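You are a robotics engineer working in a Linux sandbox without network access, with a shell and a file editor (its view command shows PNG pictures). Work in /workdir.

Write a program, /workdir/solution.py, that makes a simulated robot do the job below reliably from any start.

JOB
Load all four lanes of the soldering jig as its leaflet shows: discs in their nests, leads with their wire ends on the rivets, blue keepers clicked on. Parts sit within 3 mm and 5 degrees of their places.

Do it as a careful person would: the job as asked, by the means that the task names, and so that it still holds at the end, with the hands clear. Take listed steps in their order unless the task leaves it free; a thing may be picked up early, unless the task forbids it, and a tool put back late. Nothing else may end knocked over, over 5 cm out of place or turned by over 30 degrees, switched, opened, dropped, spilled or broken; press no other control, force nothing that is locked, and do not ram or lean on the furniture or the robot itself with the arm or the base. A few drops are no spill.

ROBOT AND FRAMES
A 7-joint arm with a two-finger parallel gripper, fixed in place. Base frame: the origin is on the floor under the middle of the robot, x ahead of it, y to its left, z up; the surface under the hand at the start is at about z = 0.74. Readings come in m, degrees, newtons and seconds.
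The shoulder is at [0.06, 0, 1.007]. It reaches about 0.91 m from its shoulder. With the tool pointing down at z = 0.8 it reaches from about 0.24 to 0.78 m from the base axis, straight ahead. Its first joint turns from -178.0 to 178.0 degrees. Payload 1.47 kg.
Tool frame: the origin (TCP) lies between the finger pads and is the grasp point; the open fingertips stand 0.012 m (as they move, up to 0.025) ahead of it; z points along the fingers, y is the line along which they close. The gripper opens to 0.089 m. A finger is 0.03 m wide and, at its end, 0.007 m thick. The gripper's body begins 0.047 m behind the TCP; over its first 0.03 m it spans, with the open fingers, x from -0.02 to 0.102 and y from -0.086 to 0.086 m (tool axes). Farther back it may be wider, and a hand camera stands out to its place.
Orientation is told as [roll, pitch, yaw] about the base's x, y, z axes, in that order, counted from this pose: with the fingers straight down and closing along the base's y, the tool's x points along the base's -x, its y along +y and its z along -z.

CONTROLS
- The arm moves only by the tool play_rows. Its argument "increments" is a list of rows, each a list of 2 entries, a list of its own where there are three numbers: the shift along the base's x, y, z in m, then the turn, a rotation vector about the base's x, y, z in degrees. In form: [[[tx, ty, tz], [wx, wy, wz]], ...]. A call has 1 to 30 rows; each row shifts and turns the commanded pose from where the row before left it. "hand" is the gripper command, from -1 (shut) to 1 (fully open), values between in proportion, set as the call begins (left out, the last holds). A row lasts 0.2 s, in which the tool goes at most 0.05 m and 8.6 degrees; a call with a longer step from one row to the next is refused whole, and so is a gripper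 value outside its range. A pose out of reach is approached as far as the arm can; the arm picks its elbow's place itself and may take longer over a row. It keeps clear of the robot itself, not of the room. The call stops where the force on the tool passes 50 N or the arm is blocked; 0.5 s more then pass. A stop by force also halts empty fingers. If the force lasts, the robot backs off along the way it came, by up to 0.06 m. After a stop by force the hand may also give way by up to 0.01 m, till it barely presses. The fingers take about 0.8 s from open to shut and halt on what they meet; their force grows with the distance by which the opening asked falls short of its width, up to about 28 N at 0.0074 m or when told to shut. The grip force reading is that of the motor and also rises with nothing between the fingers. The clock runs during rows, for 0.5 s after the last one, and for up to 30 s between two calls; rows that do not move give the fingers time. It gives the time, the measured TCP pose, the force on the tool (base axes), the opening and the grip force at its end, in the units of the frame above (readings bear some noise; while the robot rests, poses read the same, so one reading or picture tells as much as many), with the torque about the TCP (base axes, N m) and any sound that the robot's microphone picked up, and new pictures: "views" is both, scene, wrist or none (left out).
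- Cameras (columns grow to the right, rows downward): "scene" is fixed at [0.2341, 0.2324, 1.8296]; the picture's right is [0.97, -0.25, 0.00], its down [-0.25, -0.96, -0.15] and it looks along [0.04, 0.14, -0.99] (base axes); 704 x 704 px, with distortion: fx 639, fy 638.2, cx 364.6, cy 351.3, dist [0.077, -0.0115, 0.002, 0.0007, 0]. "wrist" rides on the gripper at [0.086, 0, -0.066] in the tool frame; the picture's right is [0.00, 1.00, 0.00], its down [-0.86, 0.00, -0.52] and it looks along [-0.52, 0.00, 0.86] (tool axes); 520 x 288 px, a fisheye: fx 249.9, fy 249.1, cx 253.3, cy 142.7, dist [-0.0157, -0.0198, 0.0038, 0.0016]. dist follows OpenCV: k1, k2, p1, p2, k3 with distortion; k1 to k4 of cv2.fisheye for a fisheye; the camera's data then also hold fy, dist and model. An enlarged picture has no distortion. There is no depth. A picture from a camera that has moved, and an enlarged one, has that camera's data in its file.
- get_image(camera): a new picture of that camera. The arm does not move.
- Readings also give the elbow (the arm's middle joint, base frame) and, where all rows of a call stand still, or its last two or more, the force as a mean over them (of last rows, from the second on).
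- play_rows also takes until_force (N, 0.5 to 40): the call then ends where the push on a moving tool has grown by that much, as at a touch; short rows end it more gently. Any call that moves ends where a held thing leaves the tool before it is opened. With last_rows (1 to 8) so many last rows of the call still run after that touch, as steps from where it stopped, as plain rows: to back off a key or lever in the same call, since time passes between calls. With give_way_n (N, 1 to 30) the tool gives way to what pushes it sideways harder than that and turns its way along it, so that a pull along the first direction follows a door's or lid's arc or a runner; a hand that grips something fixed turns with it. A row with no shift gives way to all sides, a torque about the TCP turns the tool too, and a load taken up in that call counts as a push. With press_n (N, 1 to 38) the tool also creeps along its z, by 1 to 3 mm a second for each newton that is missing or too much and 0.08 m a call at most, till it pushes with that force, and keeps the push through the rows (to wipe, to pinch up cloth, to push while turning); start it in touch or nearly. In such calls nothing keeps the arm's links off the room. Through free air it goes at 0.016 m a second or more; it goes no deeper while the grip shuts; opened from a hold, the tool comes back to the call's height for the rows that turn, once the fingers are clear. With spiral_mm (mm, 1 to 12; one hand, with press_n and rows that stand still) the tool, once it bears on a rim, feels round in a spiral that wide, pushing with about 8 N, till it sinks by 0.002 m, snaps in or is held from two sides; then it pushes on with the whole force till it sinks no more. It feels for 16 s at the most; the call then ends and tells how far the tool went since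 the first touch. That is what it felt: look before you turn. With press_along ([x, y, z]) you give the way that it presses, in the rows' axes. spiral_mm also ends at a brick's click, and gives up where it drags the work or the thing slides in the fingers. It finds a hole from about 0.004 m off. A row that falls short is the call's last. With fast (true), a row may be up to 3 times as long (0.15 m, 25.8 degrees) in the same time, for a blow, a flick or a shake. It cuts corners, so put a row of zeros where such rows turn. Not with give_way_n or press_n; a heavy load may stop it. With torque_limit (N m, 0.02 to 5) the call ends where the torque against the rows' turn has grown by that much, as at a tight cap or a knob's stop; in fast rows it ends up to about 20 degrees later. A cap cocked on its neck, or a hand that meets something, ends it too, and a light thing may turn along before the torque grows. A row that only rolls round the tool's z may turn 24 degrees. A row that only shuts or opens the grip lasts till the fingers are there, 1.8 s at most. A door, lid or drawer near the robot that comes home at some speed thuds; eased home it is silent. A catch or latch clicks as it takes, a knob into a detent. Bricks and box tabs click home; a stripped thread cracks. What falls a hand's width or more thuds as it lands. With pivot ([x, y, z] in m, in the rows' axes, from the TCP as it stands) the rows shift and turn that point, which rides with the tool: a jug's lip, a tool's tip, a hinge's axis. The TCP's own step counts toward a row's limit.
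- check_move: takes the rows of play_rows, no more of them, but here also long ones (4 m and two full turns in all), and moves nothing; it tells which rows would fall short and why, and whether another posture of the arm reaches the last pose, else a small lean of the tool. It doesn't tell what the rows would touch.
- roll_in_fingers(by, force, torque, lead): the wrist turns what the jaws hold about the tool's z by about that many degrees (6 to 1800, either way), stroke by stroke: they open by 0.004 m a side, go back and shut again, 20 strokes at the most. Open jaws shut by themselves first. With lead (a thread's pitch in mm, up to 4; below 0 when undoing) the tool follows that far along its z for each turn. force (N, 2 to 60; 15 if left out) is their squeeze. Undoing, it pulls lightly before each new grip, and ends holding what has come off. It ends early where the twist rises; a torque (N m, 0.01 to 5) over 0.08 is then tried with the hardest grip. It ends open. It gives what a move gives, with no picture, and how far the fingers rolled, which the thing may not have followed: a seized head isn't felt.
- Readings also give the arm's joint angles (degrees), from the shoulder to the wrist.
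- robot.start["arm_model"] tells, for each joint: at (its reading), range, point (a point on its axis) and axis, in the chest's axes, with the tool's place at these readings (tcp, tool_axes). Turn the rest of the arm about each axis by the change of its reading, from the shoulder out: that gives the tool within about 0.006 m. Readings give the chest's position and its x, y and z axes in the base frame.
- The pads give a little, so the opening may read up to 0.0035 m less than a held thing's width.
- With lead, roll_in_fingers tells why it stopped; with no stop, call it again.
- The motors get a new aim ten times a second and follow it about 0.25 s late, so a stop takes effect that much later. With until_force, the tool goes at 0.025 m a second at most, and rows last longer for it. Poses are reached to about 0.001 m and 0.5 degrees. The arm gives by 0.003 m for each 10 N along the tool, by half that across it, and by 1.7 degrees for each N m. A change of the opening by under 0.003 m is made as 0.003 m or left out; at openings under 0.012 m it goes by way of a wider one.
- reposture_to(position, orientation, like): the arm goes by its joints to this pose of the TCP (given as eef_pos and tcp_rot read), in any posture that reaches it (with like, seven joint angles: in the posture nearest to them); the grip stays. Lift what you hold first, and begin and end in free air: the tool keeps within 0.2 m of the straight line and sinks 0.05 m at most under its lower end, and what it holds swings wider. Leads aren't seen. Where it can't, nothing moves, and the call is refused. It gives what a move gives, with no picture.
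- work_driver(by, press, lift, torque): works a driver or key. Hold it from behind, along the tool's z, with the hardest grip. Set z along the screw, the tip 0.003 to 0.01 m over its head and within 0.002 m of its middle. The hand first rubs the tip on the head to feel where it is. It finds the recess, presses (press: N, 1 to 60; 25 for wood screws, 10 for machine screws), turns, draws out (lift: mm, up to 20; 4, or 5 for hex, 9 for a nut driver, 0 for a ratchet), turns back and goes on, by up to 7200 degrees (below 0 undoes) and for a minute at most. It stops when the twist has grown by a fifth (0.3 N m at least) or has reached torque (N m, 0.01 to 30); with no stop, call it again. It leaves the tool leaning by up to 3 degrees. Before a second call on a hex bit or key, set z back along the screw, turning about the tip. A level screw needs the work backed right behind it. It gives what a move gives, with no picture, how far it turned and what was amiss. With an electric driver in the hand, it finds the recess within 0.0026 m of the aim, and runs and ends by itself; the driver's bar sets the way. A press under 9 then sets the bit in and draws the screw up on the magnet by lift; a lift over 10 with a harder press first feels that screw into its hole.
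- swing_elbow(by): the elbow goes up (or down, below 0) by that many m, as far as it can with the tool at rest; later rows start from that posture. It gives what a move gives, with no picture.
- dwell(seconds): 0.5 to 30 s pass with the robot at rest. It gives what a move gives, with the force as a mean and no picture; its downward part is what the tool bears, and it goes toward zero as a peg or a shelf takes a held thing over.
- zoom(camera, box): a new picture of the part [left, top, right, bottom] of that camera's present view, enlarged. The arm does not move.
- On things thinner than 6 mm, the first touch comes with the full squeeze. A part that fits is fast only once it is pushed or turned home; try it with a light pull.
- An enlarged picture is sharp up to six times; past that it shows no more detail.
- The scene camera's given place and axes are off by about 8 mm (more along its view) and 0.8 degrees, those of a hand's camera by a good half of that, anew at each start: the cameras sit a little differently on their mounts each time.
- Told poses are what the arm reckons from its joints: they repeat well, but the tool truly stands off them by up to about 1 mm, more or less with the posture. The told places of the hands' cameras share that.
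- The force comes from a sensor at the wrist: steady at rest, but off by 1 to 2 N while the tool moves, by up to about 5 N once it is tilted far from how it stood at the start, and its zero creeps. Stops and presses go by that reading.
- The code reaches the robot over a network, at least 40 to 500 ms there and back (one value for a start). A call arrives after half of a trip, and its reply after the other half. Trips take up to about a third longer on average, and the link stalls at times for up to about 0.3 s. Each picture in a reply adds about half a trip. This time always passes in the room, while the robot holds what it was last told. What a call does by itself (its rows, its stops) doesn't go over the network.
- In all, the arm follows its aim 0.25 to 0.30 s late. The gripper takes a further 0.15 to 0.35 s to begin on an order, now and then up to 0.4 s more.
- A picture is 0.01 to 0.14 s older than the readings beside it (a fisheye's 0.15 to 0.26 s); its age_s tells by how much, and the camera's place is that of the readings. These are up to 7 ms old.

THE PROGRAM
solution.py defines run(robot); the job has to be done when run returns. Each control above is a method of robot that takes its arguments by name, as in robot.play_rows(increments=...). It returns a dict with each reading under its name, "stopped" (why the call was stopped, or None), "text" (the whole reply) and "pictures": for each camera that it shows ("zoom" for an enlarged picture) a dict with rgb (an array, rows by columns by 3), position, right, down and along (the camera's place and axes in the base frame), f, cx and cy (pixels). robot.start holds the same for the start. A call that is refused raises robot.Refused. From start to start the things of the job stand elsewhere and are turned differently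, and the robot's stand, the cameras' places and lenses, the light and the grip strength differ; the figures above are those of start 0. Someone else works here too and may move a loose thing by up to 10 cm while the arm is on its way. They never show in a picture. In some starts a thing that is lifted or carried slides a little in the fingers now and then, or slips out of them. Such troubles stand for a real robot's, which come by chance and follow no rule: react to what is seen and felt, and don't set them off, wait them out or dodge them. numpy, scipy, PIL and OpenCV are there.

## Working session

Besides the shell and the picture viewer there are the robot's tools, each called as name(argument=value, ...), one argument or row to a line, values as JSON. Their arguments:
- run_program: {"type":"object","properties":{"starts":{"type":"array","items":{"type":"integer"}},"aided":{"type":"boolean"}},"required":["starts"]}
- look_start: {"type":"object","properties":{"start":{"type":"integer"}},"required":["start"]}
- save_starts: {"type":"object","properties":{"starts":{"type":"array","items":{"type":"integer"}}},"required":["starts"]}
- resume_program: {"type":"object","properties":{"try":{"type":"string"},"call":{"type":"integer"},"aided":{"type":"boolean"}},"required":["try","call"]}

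Start 0 reads:
time_s: 0.0
eef_pos: [0.2783, 0.366, 1.0388]
tcp_rot: [-0.1, 0.2, -0.2]
ft_force: [0.0, 0.0, 0.0]
ft_torque: [0.0, 0.0, 0.0]
width: 0.0888
grasp_force: 0.1
joint angles: [58.9, -10.1, 0.2, 116.0, 0.2, 74.3, -120.7]
elbow: [0.0599, 0.0, 1.305]
chest position: [-0.0002, 0.0002, 1.007]
chest axes: [[1.0, 0.0, 0.0], [0.0, 1.0, 0.0], [0.0, 0.0, 1.0]]
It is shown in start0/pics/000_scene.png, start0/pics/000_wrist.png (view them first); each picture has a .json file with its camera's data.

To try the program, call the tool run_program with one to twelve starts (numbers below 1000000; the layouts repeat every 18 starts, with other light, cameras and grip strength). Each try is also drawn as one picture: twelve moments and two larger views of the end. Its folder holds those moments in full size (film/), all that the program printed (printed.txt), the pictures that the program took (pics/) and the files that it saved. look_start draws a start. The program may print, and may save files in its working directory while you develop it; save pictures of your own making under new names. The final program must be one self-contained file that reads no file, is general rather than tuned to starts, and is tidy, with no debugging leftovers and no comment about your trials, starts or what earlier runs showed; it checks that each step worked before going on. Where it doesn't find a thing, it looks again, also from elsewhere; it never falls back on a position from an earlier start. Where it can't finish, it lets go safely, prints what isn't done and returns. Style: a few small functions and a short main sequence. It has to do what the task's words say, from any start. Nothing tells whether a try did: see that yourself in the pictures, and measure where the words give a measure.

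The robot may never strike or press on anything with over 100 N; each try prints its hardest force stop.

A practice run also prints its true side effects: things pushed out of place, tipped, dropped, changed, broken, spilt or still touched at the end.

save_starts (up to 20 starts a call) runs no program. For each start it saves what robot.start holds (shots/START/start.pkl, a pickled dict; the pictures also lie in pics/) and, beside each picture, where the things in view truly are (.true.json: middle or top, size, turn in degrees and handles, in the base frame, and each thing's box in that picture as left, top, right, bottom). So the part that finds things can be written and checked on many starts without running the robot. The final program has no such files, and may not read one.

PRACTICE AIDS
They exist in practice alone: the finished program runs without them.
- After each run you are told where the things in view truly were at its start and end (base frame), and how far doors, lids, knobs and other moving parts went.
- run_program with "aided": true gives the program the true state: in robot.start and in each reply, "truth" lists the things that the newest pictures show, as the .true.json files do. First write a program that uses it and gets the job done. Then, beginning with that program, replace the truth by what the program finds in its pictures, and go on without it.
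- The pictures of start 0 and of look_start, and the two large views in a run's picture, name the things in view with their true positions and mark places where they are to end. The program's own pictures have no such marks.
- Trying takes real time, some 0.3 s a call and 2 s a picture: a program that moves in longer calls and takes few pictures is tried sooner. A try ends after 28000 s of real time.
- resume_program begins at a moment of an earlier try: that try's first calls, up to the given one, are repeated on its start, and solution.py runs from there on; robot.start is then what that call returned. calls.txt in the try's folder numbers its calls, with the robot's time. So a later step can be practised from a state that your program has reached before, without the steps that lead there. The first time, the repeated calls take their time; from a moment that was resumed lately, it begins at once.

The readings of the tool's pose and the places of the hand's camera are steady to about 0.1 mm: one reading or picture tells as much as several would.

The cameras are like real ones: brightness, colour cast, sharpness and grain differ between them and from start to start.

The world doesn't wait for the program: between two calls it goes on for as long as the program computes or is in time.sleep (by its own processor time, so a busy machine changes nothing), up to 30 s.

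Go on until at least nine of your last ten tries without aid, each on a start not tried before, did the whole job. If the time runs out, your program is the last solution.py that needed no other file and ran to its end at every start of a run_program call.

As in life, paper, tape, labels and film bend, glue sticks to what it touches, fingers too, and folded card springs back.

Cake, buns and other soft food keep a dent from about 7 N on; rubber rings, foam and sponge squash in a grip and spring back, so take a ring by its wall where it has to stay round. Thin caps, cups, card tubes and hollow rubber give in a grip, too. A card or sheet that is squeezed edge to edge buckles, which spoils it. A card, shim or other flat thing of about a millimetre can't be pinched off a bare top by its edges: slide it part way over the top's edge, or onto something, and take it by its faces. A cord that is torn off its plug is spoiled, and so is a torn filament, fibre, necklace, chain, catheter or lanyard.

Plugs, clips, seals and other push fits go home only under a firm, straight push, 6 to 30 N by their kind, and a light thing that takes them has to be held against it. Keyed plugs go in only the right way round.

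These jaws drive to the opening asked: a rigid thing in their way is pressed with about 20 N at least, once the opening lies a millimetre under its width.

```bash
cd /workdir; ls -laR . | head -50; cat start0/pics/*.json; nproc; free -g; python3 -c "import cv2, scipy, numpy; print(cv2.__version__, scipy.__version__, numpy.__version__)"
```

```text
.:
total 16
drwxr-xr-x  4 agent agent 4096 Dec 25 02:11 .
drwxr-xr-x 22 root  root  4096 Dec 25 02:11 ..
drwxr-xr-x  2 agent agent 4096 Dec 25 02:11 pics
drwxr-xr-x  3 agent agent 4096 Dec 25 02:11 start0

./pics:
total 8
drwxr-xr-x 2 agent agent 4096 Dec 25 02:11 .
drwxr-xr-x 4 agent agent 4096 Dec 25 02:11 ..

./start0:
total 12
drwxr-xr-x 3 agent agent 4096 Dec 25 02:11 .
drwxr-xr-x 4 agent agent 4096 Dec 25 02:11 ..
drwxr-xr-x 2 agent agent 4096 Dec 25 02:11 pics

./start0/pics:
total 988
drwxr-xr-x 2 agent agent   4096 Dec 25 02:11 .
drwxr-xr-x 3 agent agent   4096 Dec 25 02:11 ..
-rw-r--r-- 1 agent agent    273 Jan  1  1970 000_scene.json
-rw-r--r-- 1 agent agent 764233 Jan  1  1970 000_scene.png
-rw-r--r-- 1 agent agent    273 Jan  1  1970 000_wrist.json
-rw-r--r-- 1 agent agent 226496 Jan  1  1970 000_wrist.png
{"position": [0.2341, 0.2324, 1.8296], "right": [0.9683, -0.2499, 0.0], "down": [-0.2473, -0.958, -0.1453], "along": [0.0363, 0.1407, -0.9894], "f": 639.0, "cx": 364.6, "cy": 351.3, "fy": 638.2, "dist": [0.077, -0.0115, 0.002, 0.0007, 0], "model": "radial", "age_s": 0.024}{"position": [0.1918, 0.3665, 1.1054], "right": [0.0028, 1.0, 0.0002], "down": [0.8583, -0.0025, 0.5131], "along": [0.5131, -0.0014, -0.8583], "f": 249.9, "cx": 253.3, "cy": 142.7, "fy": 249.1, "dist": [-0.0157, -0.0198, 0.0038, 0.0016], "model": "fisheye", "age_s": 0.176}2
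               total        used        free      shared  buff/cache   available
Mem:               3           0           3           0           0           3
Swap:              0           0           0
4.12.0 1.16.1 2.3.5
```

View /workdir/start0/pics/000_scene.png

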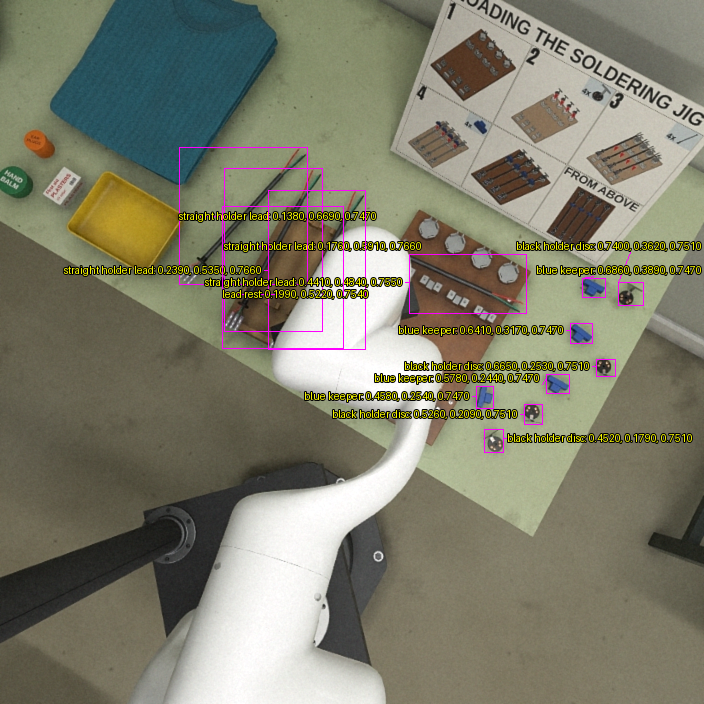

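View /workdir/start0/pics/000_wrist.png

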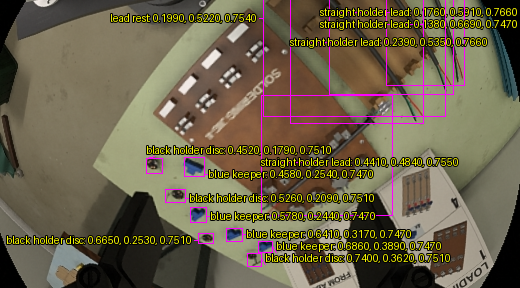

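save_starts(
  starts=[0,1,2,3,4,5,6,7,8,9,10,11,12,13,14,15,16,17],
)

```text
shots/0: start.pkl, pics/000_scene.true.json, pics/000_wrist.true.json
shots/1: start.pkl, pics/000_scene.true.json, pics/000_wrist.true.json
shots/2: start.pkl, pics/000_scene.true.json, pics/000_wrist.true.json
shots/3: start.pkl, pics/000_scene.true.json, pics/000_wrist.true.json
shots/4: start.pkl, pics/000_scene.true.json, pics/000_wrist.true.json
shots/5: start.pkl, pics/000_scene.true.json, pics/000_wrist.true.json
shots/6: start.pkl, pics/000_scene.true.json, pics/000_wrist.true.json
shots/7: start.pkl, pics/000_scene.true.json, pics/000_wrist.true.json
shots/8: start.pkl, pics/000_scene.true.json, pics/000_wrist.true.json
shots/9: start.pkl, pics/000_scene.true.json, pics/000_wrist.true.json
shots/10: start.pkl, pics/000_scene.true.json, pics/000_wrist.true.json
shots/11: start.pkl, pics/000_scene.true.json, pics/000_wrist.true.json
shots/12: start.pkl, pics/000_scene.true.json, pics/000_wrist.true.json
shots/13: start.pkl, pics/000_scene.true.json, pics/000_wrist.true.json
shots/14: start.pkl, pics/000_scene.true.json, pics/000_wrist.true.json
shots/15: start.pkl, pics/000_scene.true.json, pics/000_wrist.true.json
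shots/16: start.pkl, pics/000_scene.true.json, pics/000_wrist.true.json
shots/17: start.pkl, pics/000_scene.true.json, pics/000_wrist.true.json
```

look_start(
  start=1,
)

```text
time_s: 0.0
eef_pos: [0.4604, -0.0531, 1.0631]
tcp_rot: [0.0, -0.1, 0.0]
ft_force: [0.0, 0.0, 0.0]
ft_torque: [0.0, 0.0, 0.0]
width: 0.0888
grasp_force: 0.0
joint angles: [-94.5, -46.2, 59.6, 113.5, 38.6, 93.4, 137.9]
elbow: [0.12, 0.189, 1.2289]
chest position: [-0.0, -0.0, 1.0073]
chest axes: [[1.0, 0.0, 0.0], [0.0, 1.0, 0.0], [0.0, 0.0, 1.0]]
pictures: runs/002_start1/pics/000_scene.png, runs/002_start1/pics/000_wrist.png
```

```bash
cd /workdir; ls shots/0 shots/0/pics; cat shots/0/pics/000_scene.true.json; python3 -c "
import pickle
s=pickle.load(open('shots/0/start.pkl','rb'))
for k,v in s.items():
    if k=='pictures':
        for c,p in v.items(): print(c,{a:(b if a!='rgb' else b.shape) for a,b in p.items()})
    else: print(k,v)
"
```

```text
shots/0:
pics
start.pkl

shots/0/pics:
000_scene.json
000_scene.png
000_scene.true.json
000_wrist.json
000_wrist.png
000_wrist.true.json
{"time_s": 0.0, "things": [{"name": "black holder disc", "centre": [0.526, 0.209, 0.751], "size": [0.032, 0.028, 0.021], "yaw": 67.0, "tilt": 0, "foot_top_z": [0.74, 0.761], "box": [524, 404, 542, 424]}, {"name": "straight holder lead", "centre": [0.176, 0.591, 0.766], "size": [0.023, 0.315, 0.02], "yaw": -42.0, "tilt": 0, "foot_top_z": [0.756, 0.776], "box": [224, 168, 322, 331]}, {"name": "black holder disc", "centre": [0.74, 0.362, 0.751], "size": [0.032, 0.028, 0.021], "yaw": -137.0, "tilt": 0, "foot_top_z": [0.74, 0.761], "box": [618, 282, 643, 305]}, {"name": "straight holder lead", "centre": [0.138, 0.669, 0.747], "size": [0.023, 0.315, 0.02], "yaw": -54.0, "tilt": 2, "foot_top_z": [0.733, 0.762], "box":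 [179, 147, 307, 284]}, {"name": "black holder disc", "centre": [0.665, 0.253, 0.751], "size": [0.032, 0.028, 0.021], "yaw": 74.0, "tilt": 0, "foot_top_z": [0.74, 0.761], "box": [596, 359, 615, 376]}, {"name": "straight holder lead", "centre": [0.239, 0.535, 0.766], "size": [0.023, 0.315, 0.02], "yaw": -42.0, "tilt": 0, "foot_top_z": [0.756, 0.776], "box": [268, 190, 365, 349]}, {"name": "black holder disc", "centre": [0.452, 0.179, 0.751], "size": [0.032, 0.028, 0.021], "yaw": -72.0, "tilt": 0, "foot_top_z": [0.74, 0.761], "box": [484, 429, 503, 452]}, {"name": "straight holder lead", "centre": [0.441, 0.484, 0.755], "size": [0.023, 0.315, 0.02], "yaw": -130.0, "tilt": 0, "foot_top_z": [0.744, 0.765], "box": [409, 254, 526, 313]}, {"name": "blue keeper", "centre": [0.686, 0.389, 0.747], "size": [0.036, 0.014, 0.021], "yaw": -43.0, "tilt": 90, "foot_top_z": [0.74, 0.754], "box": [582, 278, 605, 297]}, {"name": "blue keeper", "centre": [0.578, 0.244, 0.747], "size": [0.036, 0.014, 0.021], "yaw": -45.0, "tilt": 90, "foot_top_z": [0.74, 0.754], "box": [546, 374, 569, 393]}, {"name": "blue keeper", "centre": [0.458, 0.254, 0.747], "size": [0.036, 0.014, 0.021], "yaw": 61.0, "tilt": 90, "foot_top_z": [0.74, 0.754], "box": [476, 386, 493, 408]}, {"name": "blue keeper", "centre": [0.641, 0.317, 0.747], "size": [0.036, 0.014, 0.021], "yaw": -54.0, "tilt": 90, "foot_top_z": [0.74, 0.754], "box": [570, 323, 592, 343]}, {"name": "lead rest", "centre": [0.199, 0.522, 0.754], "size": [0.17, 0.235, 0.028], "yaw": -42.0, "tilt": 0, "foot_top_z": [0.74, 0.768], "box": [222, 206, 343, 348]}]}stopped None
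text time_s: 0.0
eef_pos: [0.2783, 0.366, 1.0388]
tcp_rot: [-0.1, 0.2, -0.2]
ft_force: [0.0, 0.0, 0.0]
ft_torque: [0.0, 0.0, 0.0]
width: 0.0888
grasp_force: 0.1
joint angles: [58.9, -10.1, 0.2, 116.0, 0.2, 74.3, -120.7]
elbow: [0.0599, 0.0, 1.305]
chest position: [-0.0002, 0.0002, 1.007]
chest axes: [[1.0, 0.0, 0.0], [0.0, 1.0, 0.0], [0.0, 0.0, 1.0]]
time_s 0.0
eef_pos [0.2783, 0.366, 1.0388]
tcp_rot [-0.1, 0.2, -0.2]
ft_force [0.0, 0.0, 0.0]
ft_torque [0.0, 0.0, 0.0]
width 0.0888
grasp_force 0.1
joint angles [58.9, -10.1, 0.2, 116.0, 0.2, 74.3, -120.7]
elbow [0.0599, 0.0, 1.305]
chest position [-0.0002, 0.0002, 1.007]
chest axes [[1.0, 0.0, 0.0], [0.0, 1.0, 0.0], [0.0, 0.0, 1.0]]
scene {'position': array([0.2341, 0.2324, 1.8296]), 'right': array([ 0.9683, -0.2499,  0.    ]), 'down': array([-0.2473, -0.958 , -0.1453]), 'along': array([ 0.0363,  0.1407, -0.9894]), 'f': 639.0, 'cx': 364.6, 'cy': 351.3, 'fy': 638.2, 'dist': array([ 0.077 , -0.0115,  0.002 ,  0.0007,  0.    ]), 'model': 'radial', 'age_s': 0.024, 'rgb': (704, 704, 3)}
wrist {'position': array([0.1918, 0.3665, 1.1054]), 'right': array([2.8e-03, 1.0e+00, 2.0e-04]), 'down': array([ 0.8583, -0.0025,  0.5131]), 'along': array([ 0.5131, -0.0014, -0.8583]), 'f': 249.9, 'cx': 253.3, 'cy': 142.7, 'fy': 249.1, 'dist': array([-0.0157, -0.0198,  0.0038,  0.0016]), 'model': 'fisheye', 'age_s': 0.176, 'rgb': (288, 520, 3)}
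arm_model {'at': [58.93, -10.13, 0.16, 115.99, 0.2, 74.32, -120.71], 'range': [[-175.0, 175.0], [-116.0, 118.0], [-175.0, 175.0], [-3.0, 181.0], [-175.0, 175.0], [-95.0, 178.0], [-175.0, 175.0]], 'point': [[0.06, 0.0, 0.0], [0.06, 0.0, 0.0], [0.0334, -0.0441, 0.2884], [0.06, 0.0002, 0.2977], [0.2401, 0.3011, 0.2786], [0.2401, 0.3011, 0.2786], [0.2788, 0.3661, 0.1814]], 'axis': [[0.0, 0.0, 1.0], [-0.8566, 0.516, 0.0], [-0.0907, -0.1506, 0.9844], [-0.858, 0.5136, -0.0005], [0.4942, 0.8253, -0.2733], [-0.8575, 0.5144, 0.0028], [-0.0041, -0.0012, -1.0]], 'slides': [False, False, False, False, False, False, False], 'tcp': [0.2781, 0.3659, 0.0316], 'tool_axes': [[-1.0, 0.0043, 0.004], [0.0043, 1.0, -0.0012], [-0.0041, -0.0012, -1.0]]}
```

View /workdir/runs/002_start1/pics/000_scene.png

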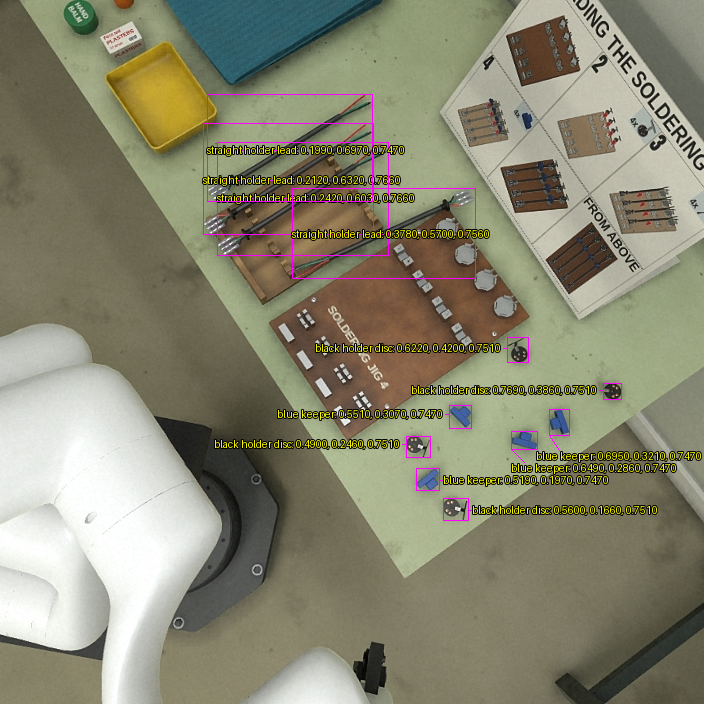

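```bash
cd /workdir; mkdir -p dev; cat > dev/mont.py <<'E'
import pickle, numpy as np, cv2
for g in range(5):
    ims=[]
    for s in range(g*4,min(18,g*4+4)):
        st=pickle.load(open(f'shots/{s}/start.pkl','rb'))
        im=st['pictures']['scene']['rgb'][:,:,::-1].copy()
        cv2.putText(im,str(s),(5,690),0,1.2,(0,0,255),3)
        ims.append(im)
    while len(ims)<4: ims.append(np.zeros_like(ims[0]))
    cv2.imwrite(f'dev/m{g}.png',np.vstack([np.hstack(ims[:2]),np.hstack(ims[2:])]))
E
python3 dev/mont.py
python3 - <<'E'
import json,pickle
for s in range(18):
    st=pickle.load(open(f'/workdir/shots/{s}/start.pkl','rb'))
    print(s,st['eef_pos'],st['tcp_rot'],st['joint angles'],st['chest position'],st['pictures']['scene']['position'],st['pictures']['scene']['f'])
    t=json.load(open(f'/workdir/shots/{s}/pics/000_scene.true.json'))
    for th in sorted(t['things'],key=lambda a:a['name']):
        print('   ',th['name'][:18].ljust(18),th['centre'],th['yaw'],th['tilt'],th['size'] if s<3 else '')
    if s>=5: break
E
```

```text
0 [0.2783, 0.366, 1.0388] [-0.1, 0.2, -0.2] [58.9, -10.1, 0.2, 116.0, 0.2, 74.3, -120.7] [-0.0002, 0.0002, 1.007] [0.2341 0.2324 1.8296] 639.0
    black holder disc  [0.526, 0.209, 0.751] 67.0 0 [0.032, 0.028, 0.021]
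    black holder disc  [0.74, 0.362, 0.751] -137.0 0 [0.032, 0.028, 0.021]
    black holder disc  [0.665, 0.253, 0.751] 74.0 0 [0.032, 0.028, 0.021]
    black holder disc  [0.452, 0.179, 0.751] -72.0 0 [0.032, 0.028, 0.021]
    blue keeper        [0.686, 0.389, 0.747] -43.0 90 [0.036, 0.014, 0.021]
    blue keeper        [0.578, 0.244, 0.747] -45.0 90 [0.036, 0.014, 0.021]
    blue keeper        [0.458, 0.254, 0.747] 61.0 90 [0.036, 0.014, 0.021]
    blue keeper        [0.641, 0.317, 0.747] -54.0 90 [0.036, 0.014, 0.021]
    lead rest          [0.199, 0.522, 0.754] -42.0 0 [0.17, 0.235, 0.028]
    straight holder le [0.176, 0.591, 0.766] -42.0 0 [0.023, 0.315, 0.02]
    straight holder le [0.138, 0.669, 0.747] -54.0 2 [0.023, 0.315, 0.02]
    straight holder le [0.239, 0.535, 0.766] -42.0 0 [0.023, 0.315, 0.02]
    straight holder le [0.441, 0.484, 0.755] -130.0 0 [0.023, 0.315, 0.02]
1 [0.4604, -0.0531, 1.0631] [0.0, -0.1, 0.0] [-94.5, -46.2, 59.6, 113.5, 38.6, 93.4, 137.9] [-0.0, -0.0, 1.0073] [0.4235 0.1511 1.8099] 684.1
    black holder disc  [0.49, 0.246, 0.751] 169.0 0 [0.032, 0.028, 0.021]
    black holder disc  [0.769, 0.386, 0.751] 5.0 0 [0.032, 0.028, 0.021]
    black holder disc  [0.622, 0.42, 0.751] -54.0 0 [0.032, 0.028, 0.021]
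    black holder disc  [0.56, 0.166, 0.751] 179.0 0 [0.032, 0.028, 0.021]
    blue keeper        [0.695, 0.321, 0.747] -63.0 90 [0.036, 0.014, 0.021]
    blue keeper        [0.519, 0.197, 0.747] 49.0 90 [0.036, 0.014, 0.021]
    blue keeper        [0.649, 0.286, 0.747] 176.0 90 [0.036, 0.014, 0.021]
    blue keeper        [0.551, 0.307, 0.747] 145.0 90 [0.036, 0.014, 0.021]
    straight holder le [0.212, 0.632, 0.766] -45.0 0 [0.023, 0.315, 0.02]
    straight holder le [0.242, 0.603, 0.766] -45.0 0 [0.023, 0.315, 0.02]
    straight holder le [0.199, 0.697, 0.747] -44.0 2 [0.023, 0.315, 0.02]
    straight holder le [0.378, 0.57, 0.756] 125.0 2 [0.023, 0.315, 0.02]
2 [0.365, 0.3895, 1.0904] [0.0, 0.0, -0.1] [51.7, 3.5, 0.2, 92.6, 0.0, 84.0, -127.9] [-0.0002, -0.0, 1.007] [0.2433 0.1762 1.8316] 796.1
    black holder disc  [0.713, 0.261, 0.751] -62.0 0 [0.032, 0.028, 0.021]
    black holder disc  [0.49, 0.038, 0.751] 68.0 0 [0.032, 0.028, 0.021]
    black holder disc  [0.65, 0.242, 0.751] -86.0 0 [0.032, 0.028, 0.021]
    black holder disc  [0.346, 0.104, 0.751] 67.0 0 [0.032, 0.028, 0.021]
    blue keeper        [0.553, 0.098, 0.747] 162.0 90 [0.036, 0.014, 0.021]
    blue keeper        [0.462, 0.081, 0.747] 63.0 90 [0.036, 0.014, 0.021]
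    blue keeper        [0.278, 0.164, 0.747] 48.0 90 [0.036, 0.014, 0.021]
    blue keeper        [0.442, 0.157, 0.747] 151.0 90 [0.036, 0.014, 0.021]
    lead rest          [0.193, 0.468, 0.754] -45.0 0 [0.17, 0.235, 0.028]
    leaflet            [0.557, 0.632, 0.873] -47.0 0 [0.42, 0.193, 0.265]
    straight holder le [0.14, 0.551, 0.747] 136.0 2 [0.023, 0.315, 0.02]
    straight holder le [0.203, 0.508, 0.766] -45.0 0 [0.023, 0.315, 0.02]
    straight holder le [0.232, 0.478, 0.766] -45.0 0 [0.023, 0.315, 0.02]
    straight holder le [0.33, 0.424, 0.757] 151.0 13 [0.023, 0.315, 0.02]
3 [0.4113, 0.032, 1.0935] [0.0, 0.1, 0.0] [80.0, -46.0, -47.7, 117.1, -32.4, 96.7, -141.5] [0.0001, -0.0, 1.007] [ 0.201  -0.2442  1.7423] 580.1
    black holder disc  [0.428, -0.315, 0.751] -26.0 0 
    black holder disc  [0.589, -0.311, 0.751] -103.0 0 
    black holder disc  [0.234, -0.318, 0.751] 27.0 0 
    black holder disc  [0.516, -0.277, 0.751] -136.0 0 
    blue keeper        [0.484, -0.369, 0.747] -17.0 90 
    blue keeper        [0.401, -0.256, 0.747] -142.0 90 
    blue keeper        [0.325, -0.251, 0.747] -38.0 90 
    blue keeper        [0.327, -0.349, 0.747] 151.0 90 
    lead rest          [0.366, 0.135, 0.754] -88.0 0 
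    straight holder le [0.399, 0.199, 0.766] -88.0 0 
    straight holder le [0.434, 0.268, 0.747] -97.0 2 
    straight holder le [0.402, 0.115, 0.766] -88.0 0 
    straight holder le [0.483, 0.028, 0.747] 87.0 2 
4 [0.4825, -0.1852, 1.0767] [-0.1, -0.1, 0.2] [-25.9, -3.5, 2.1, 102.9, 0.1, 80.5, 156.1] [0.0, 0.0001, 1.0071] [0.2763 0.101  1.76  ] 806.9
    black holder disc  [0.523, -0.185, 0.751] -6.0 0 
    black holder disc  [0.289, -0.143, 0.751] -49.0 0 
    black holder disc  [0.493, -0.273, 0.751] -118.0 0 
    black holder disc  [0.654, -0.058, 0.751] -112.0 0 
    blue keeper        [0.371, -0.255, 0.747] 86.0 90 
    blue keeper        [0.374, -0.182, 0.747] -99.0 90 
    blue keeper        [0.319, -0.206, 0.747] -103.0 90 
    blue keeper        [0.583, -0.178, 0.747] -160.0 90 
    leaflet            [0.796, -0.039, 0.873] -93.0 0 
    straight holder le [0.464, 0.385, 0.757] -84.0 6 
    straight holder le [0.509, 0.313, 0.766] -90.0 0 
    straight holder le [0.466, -0.062, 0.756] -178.0 2 
    straight holder le [0.512, 0.182, 0.747] -97.0 2 
5 [0.276, 0.3484, 1.0926] [0.1, 0.0, 0.0] [57.5, -13.2, 0.6, 110.2, 0.1, 82.9, -122.0] [0.0001, 0.0001, 1.0072] [0.0837 0.1674 2.1814] 921.2
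    black holder disc  [0.237, 0.203, 0.751] -162.0 0 
    black holder disc  [0.394, 0.13, 0.751] -147.0 0 
    black holder disc  [0.427, 0.067, 0.751] 96.0 0 
    black holder disc  [0.718, 0.104, 0.751] -109.0 0 
    blue keeper        [0.61, 0.133, 0.747] -63.0 90 
    blue keeper        [0.51, 0.224, 0.747] 165.0 90 
    blue keeper        [0.49, 0.136, 0.747] -55.0 90 
    blue keeper        [0.324, 0.119, 0.747] -120.0 90 
    straight holder le [0.471, 0.704, 0.755] -92.0 5 
    straight holder le [0.463, 0.625, 0.766] -105.0 0 
    straight holder le [0.452, 0.584, 0.766] -105.0 0 
    straight holder le [0.437, 0.386, 0.757] 8.0 2 
```

View /workdir/dev/m0.png

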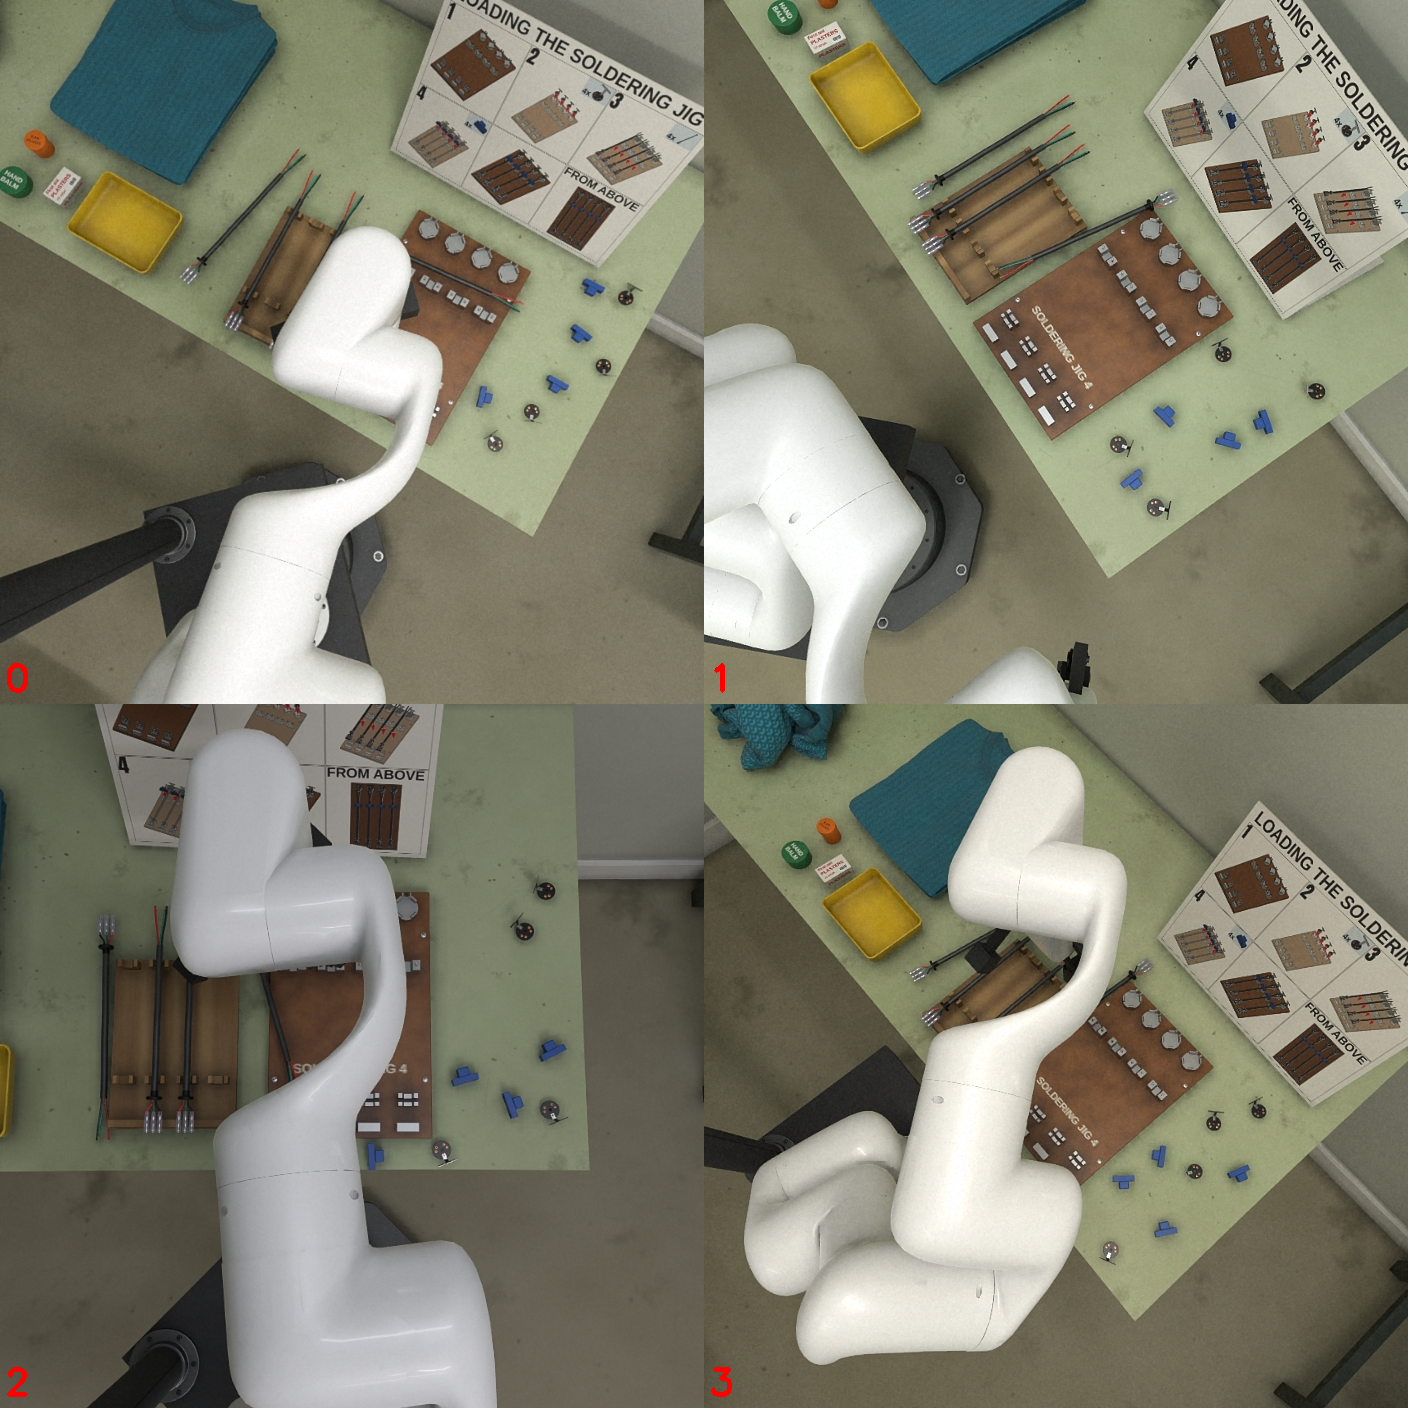

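View /workdir/dev/m1.png

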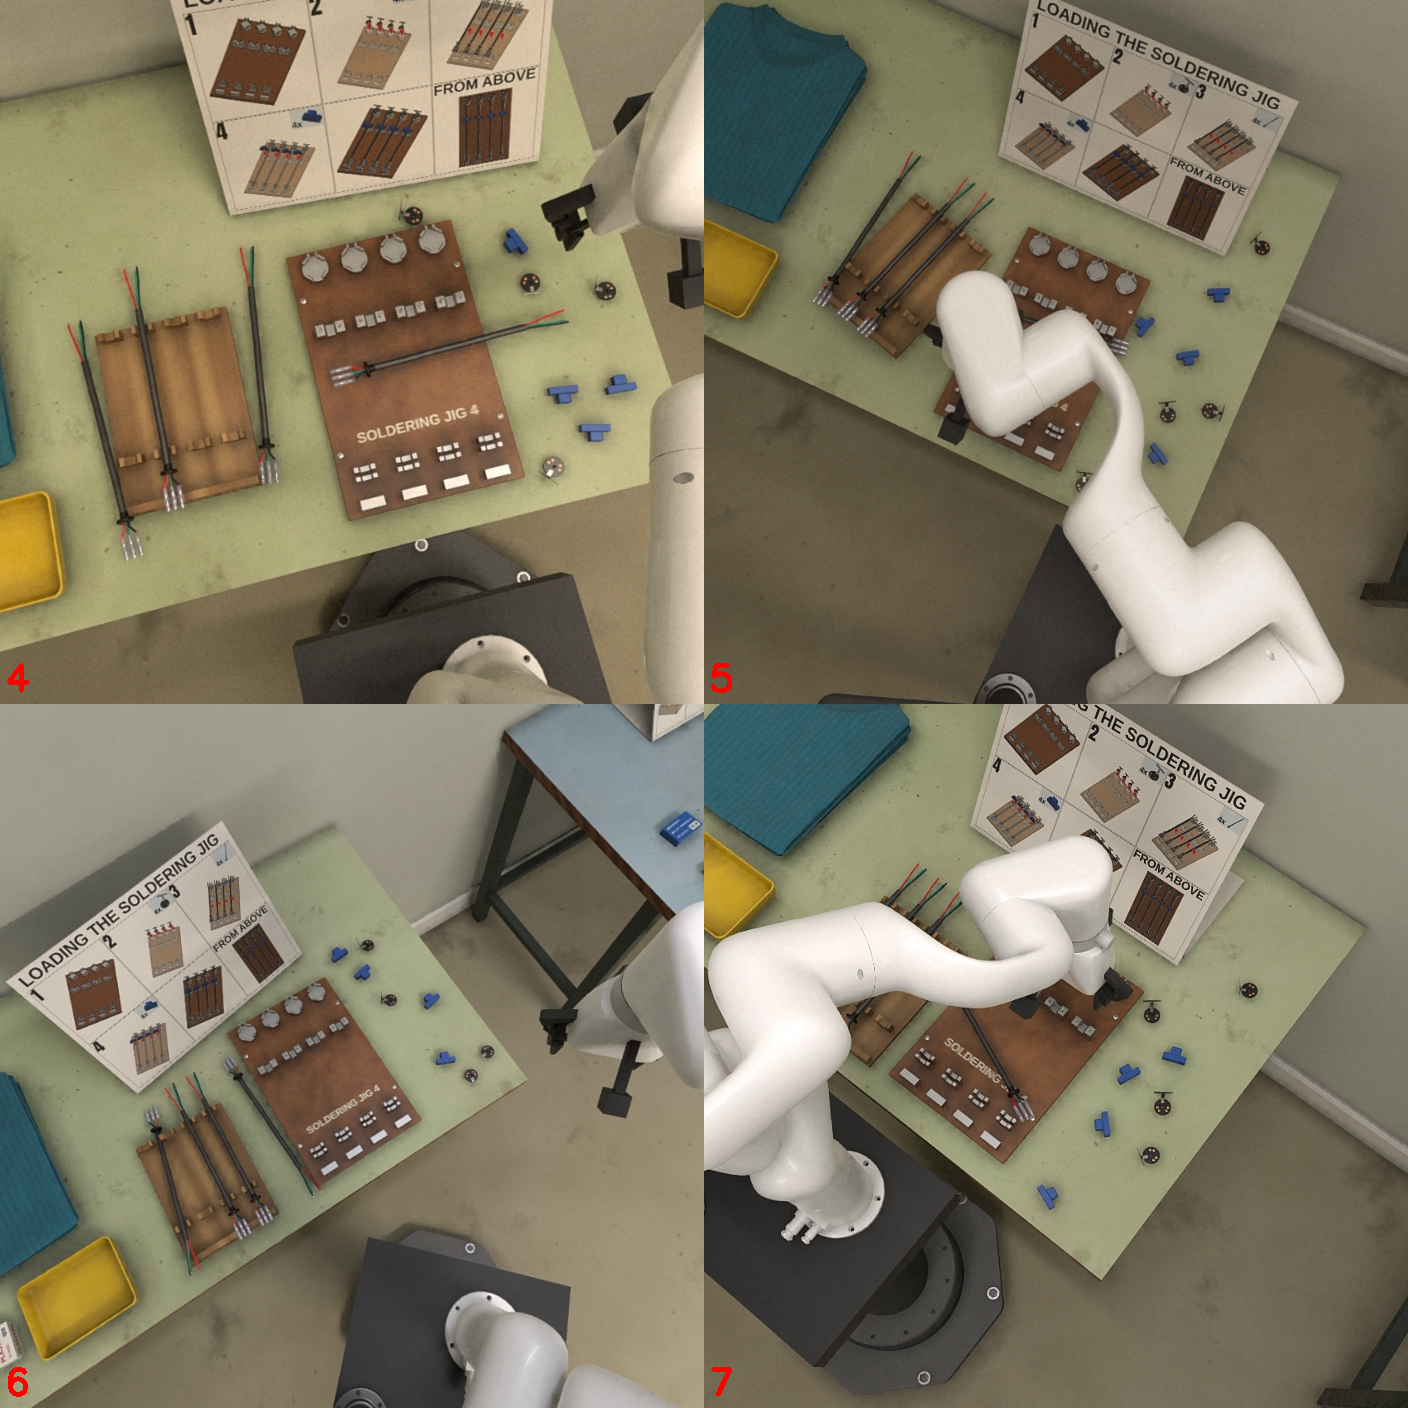

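View /workdir/dev/m2.png

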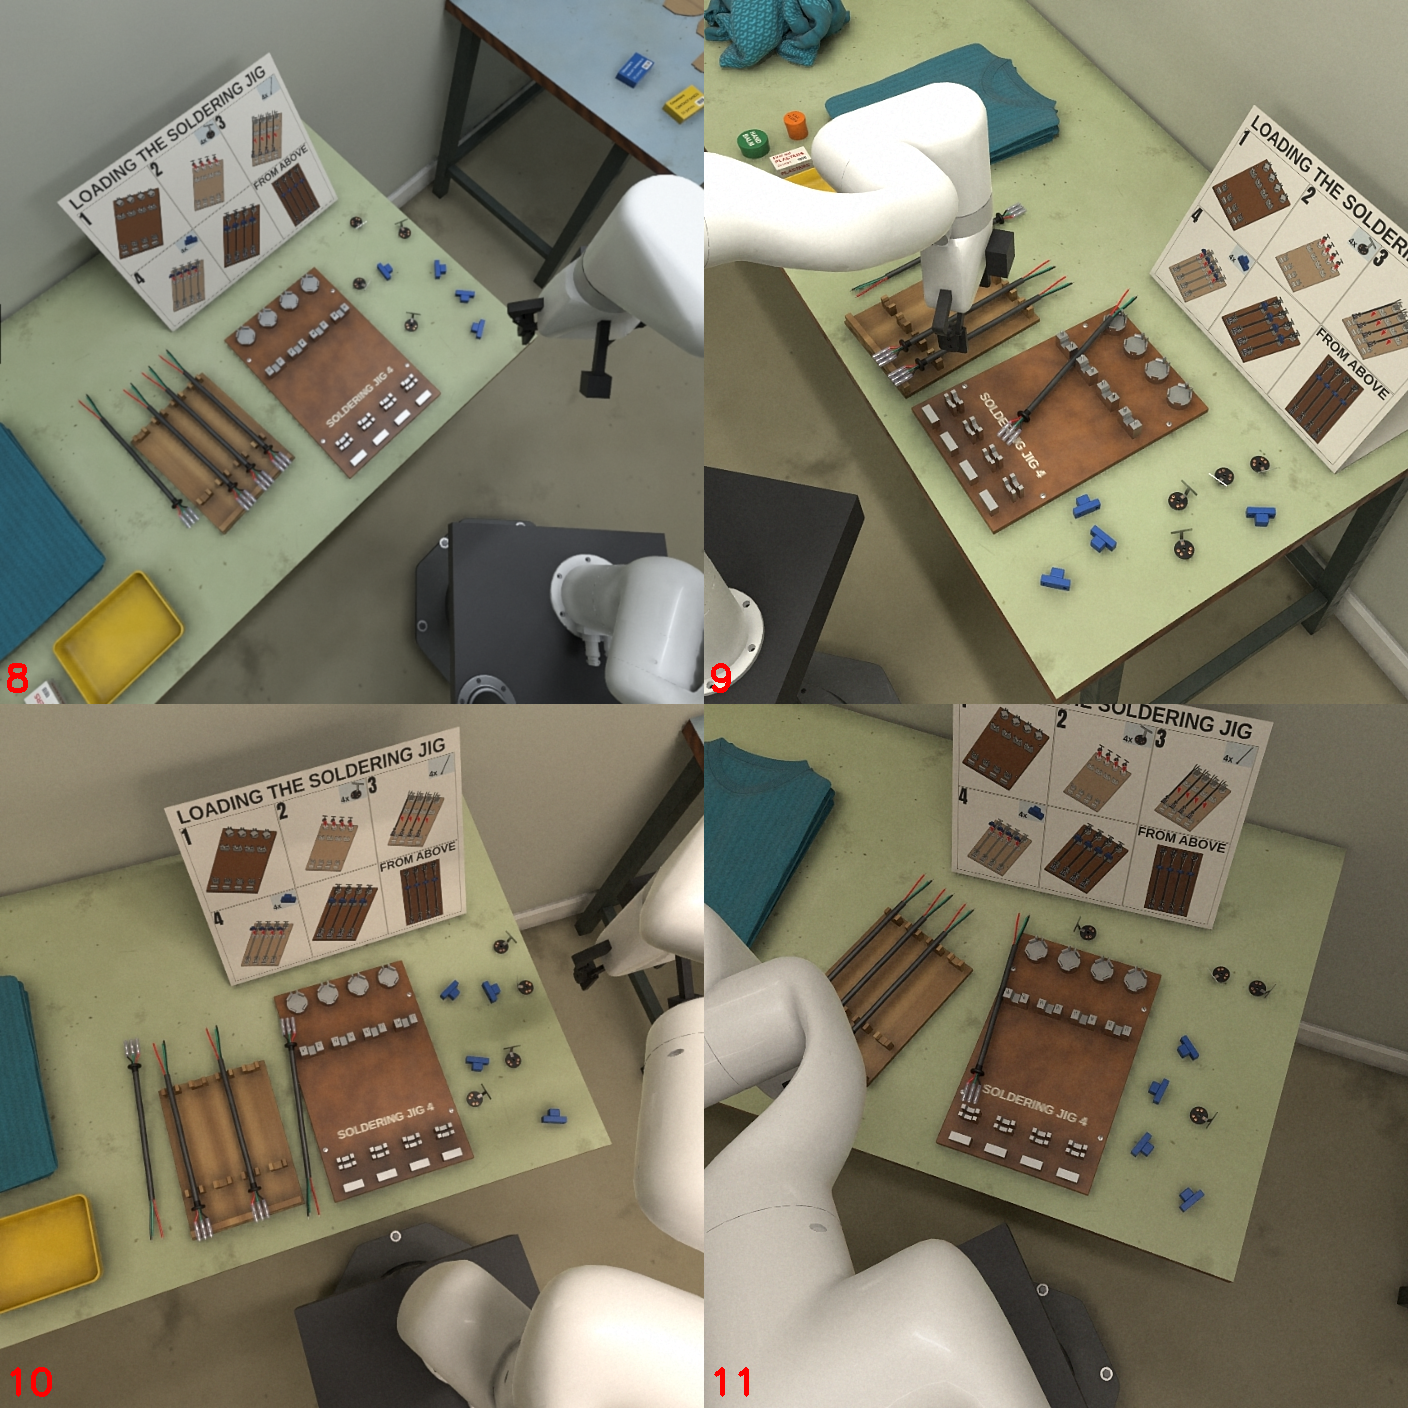

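View /workdir/dev/m3.png

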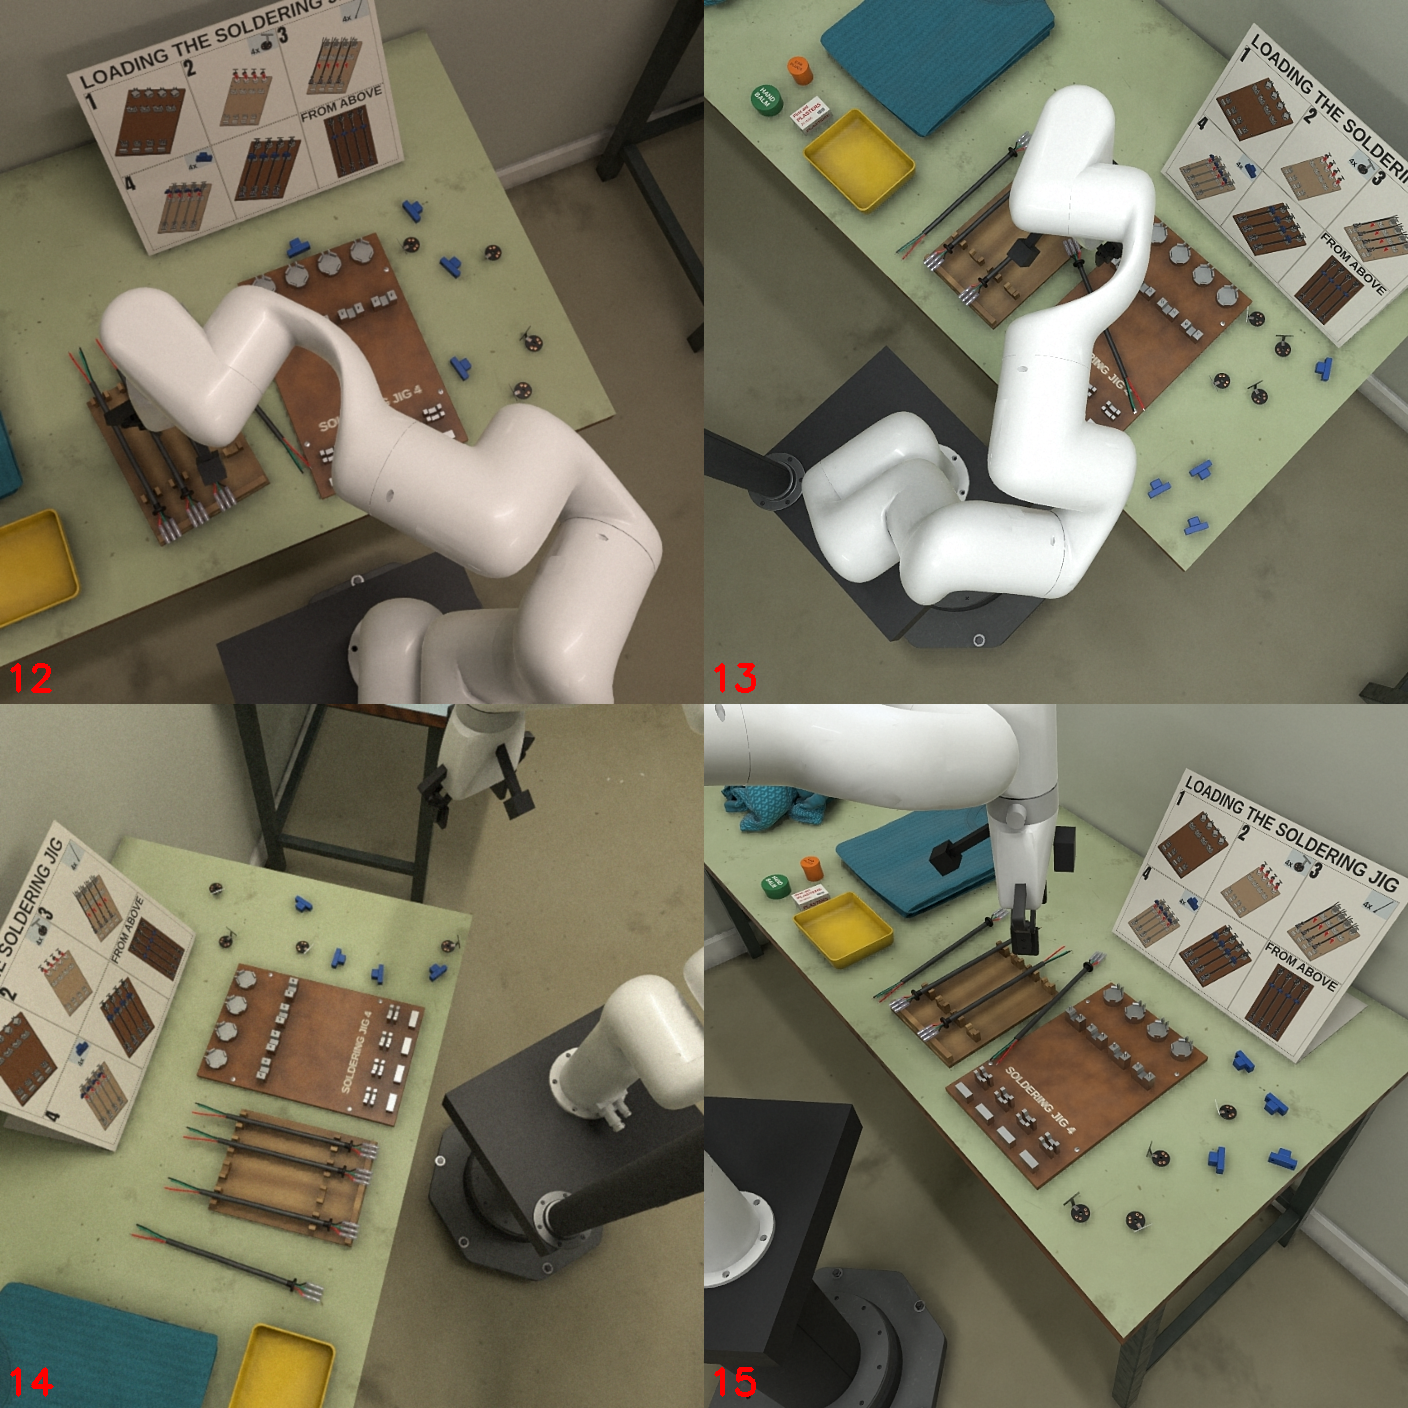

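```bash
cd /workdir; python3 - <<'E'
import cv2
im=cv2.imread('dev/m4.png')[:704]
cv2.imwrite('dev/m4.png',im)
E
```

```text
(no output)
```

View /workdir/dev/m4.png

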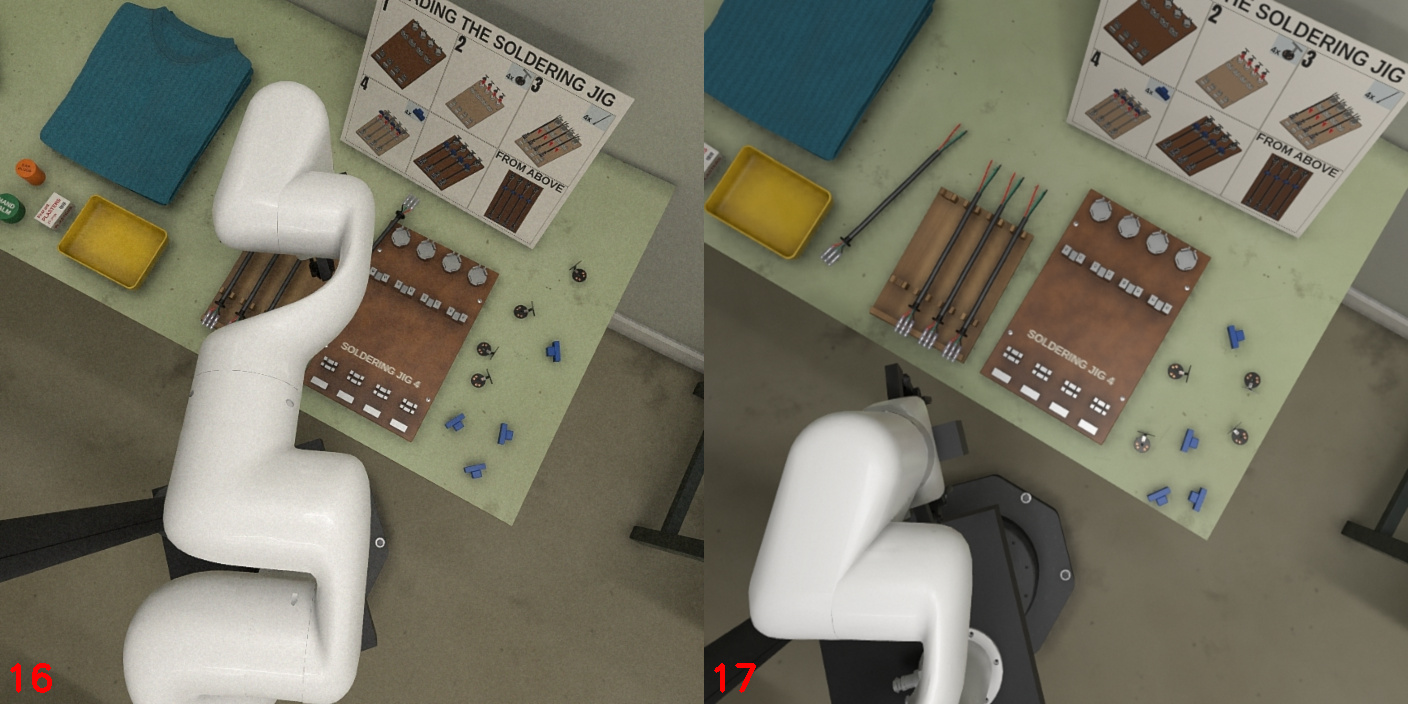

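```bash
cd /workdir; cat > solution.py <<'E'
import numpy as np, cv2
def run(robot):
    boxes={'l1':[190,0,310,120],'l2':[315,-10+10,435,120],'l3':[430,0,550,120],'l4':[215,100,335,220],'l5':[325,85,445,205],'l6':[425,65,545,185],
     'nest':[285,195,405,315],'nest2':[370,190,490,310],'clip':[305,270,425,390],'foot':[330,410,450,530],'keep':[535,345,655,465],'disc':[490,210,630,350],'tip':[470,270,590,390],'rest':[90,420,230,560]}
    for k,b in boxes.items():
        r=robot.zoom(camera='scene',box=b)
        p=r['pictures']['zoom']
        print(k,{a:(v if a!='rgb' else v.shape) for a,v in p.items()})
        cv2.imwrite(f'z_{k}.png',p['rgb'][:,:,::-1])
    print(r['text']); print(r.keys())
E
```

```text
(no output)
```

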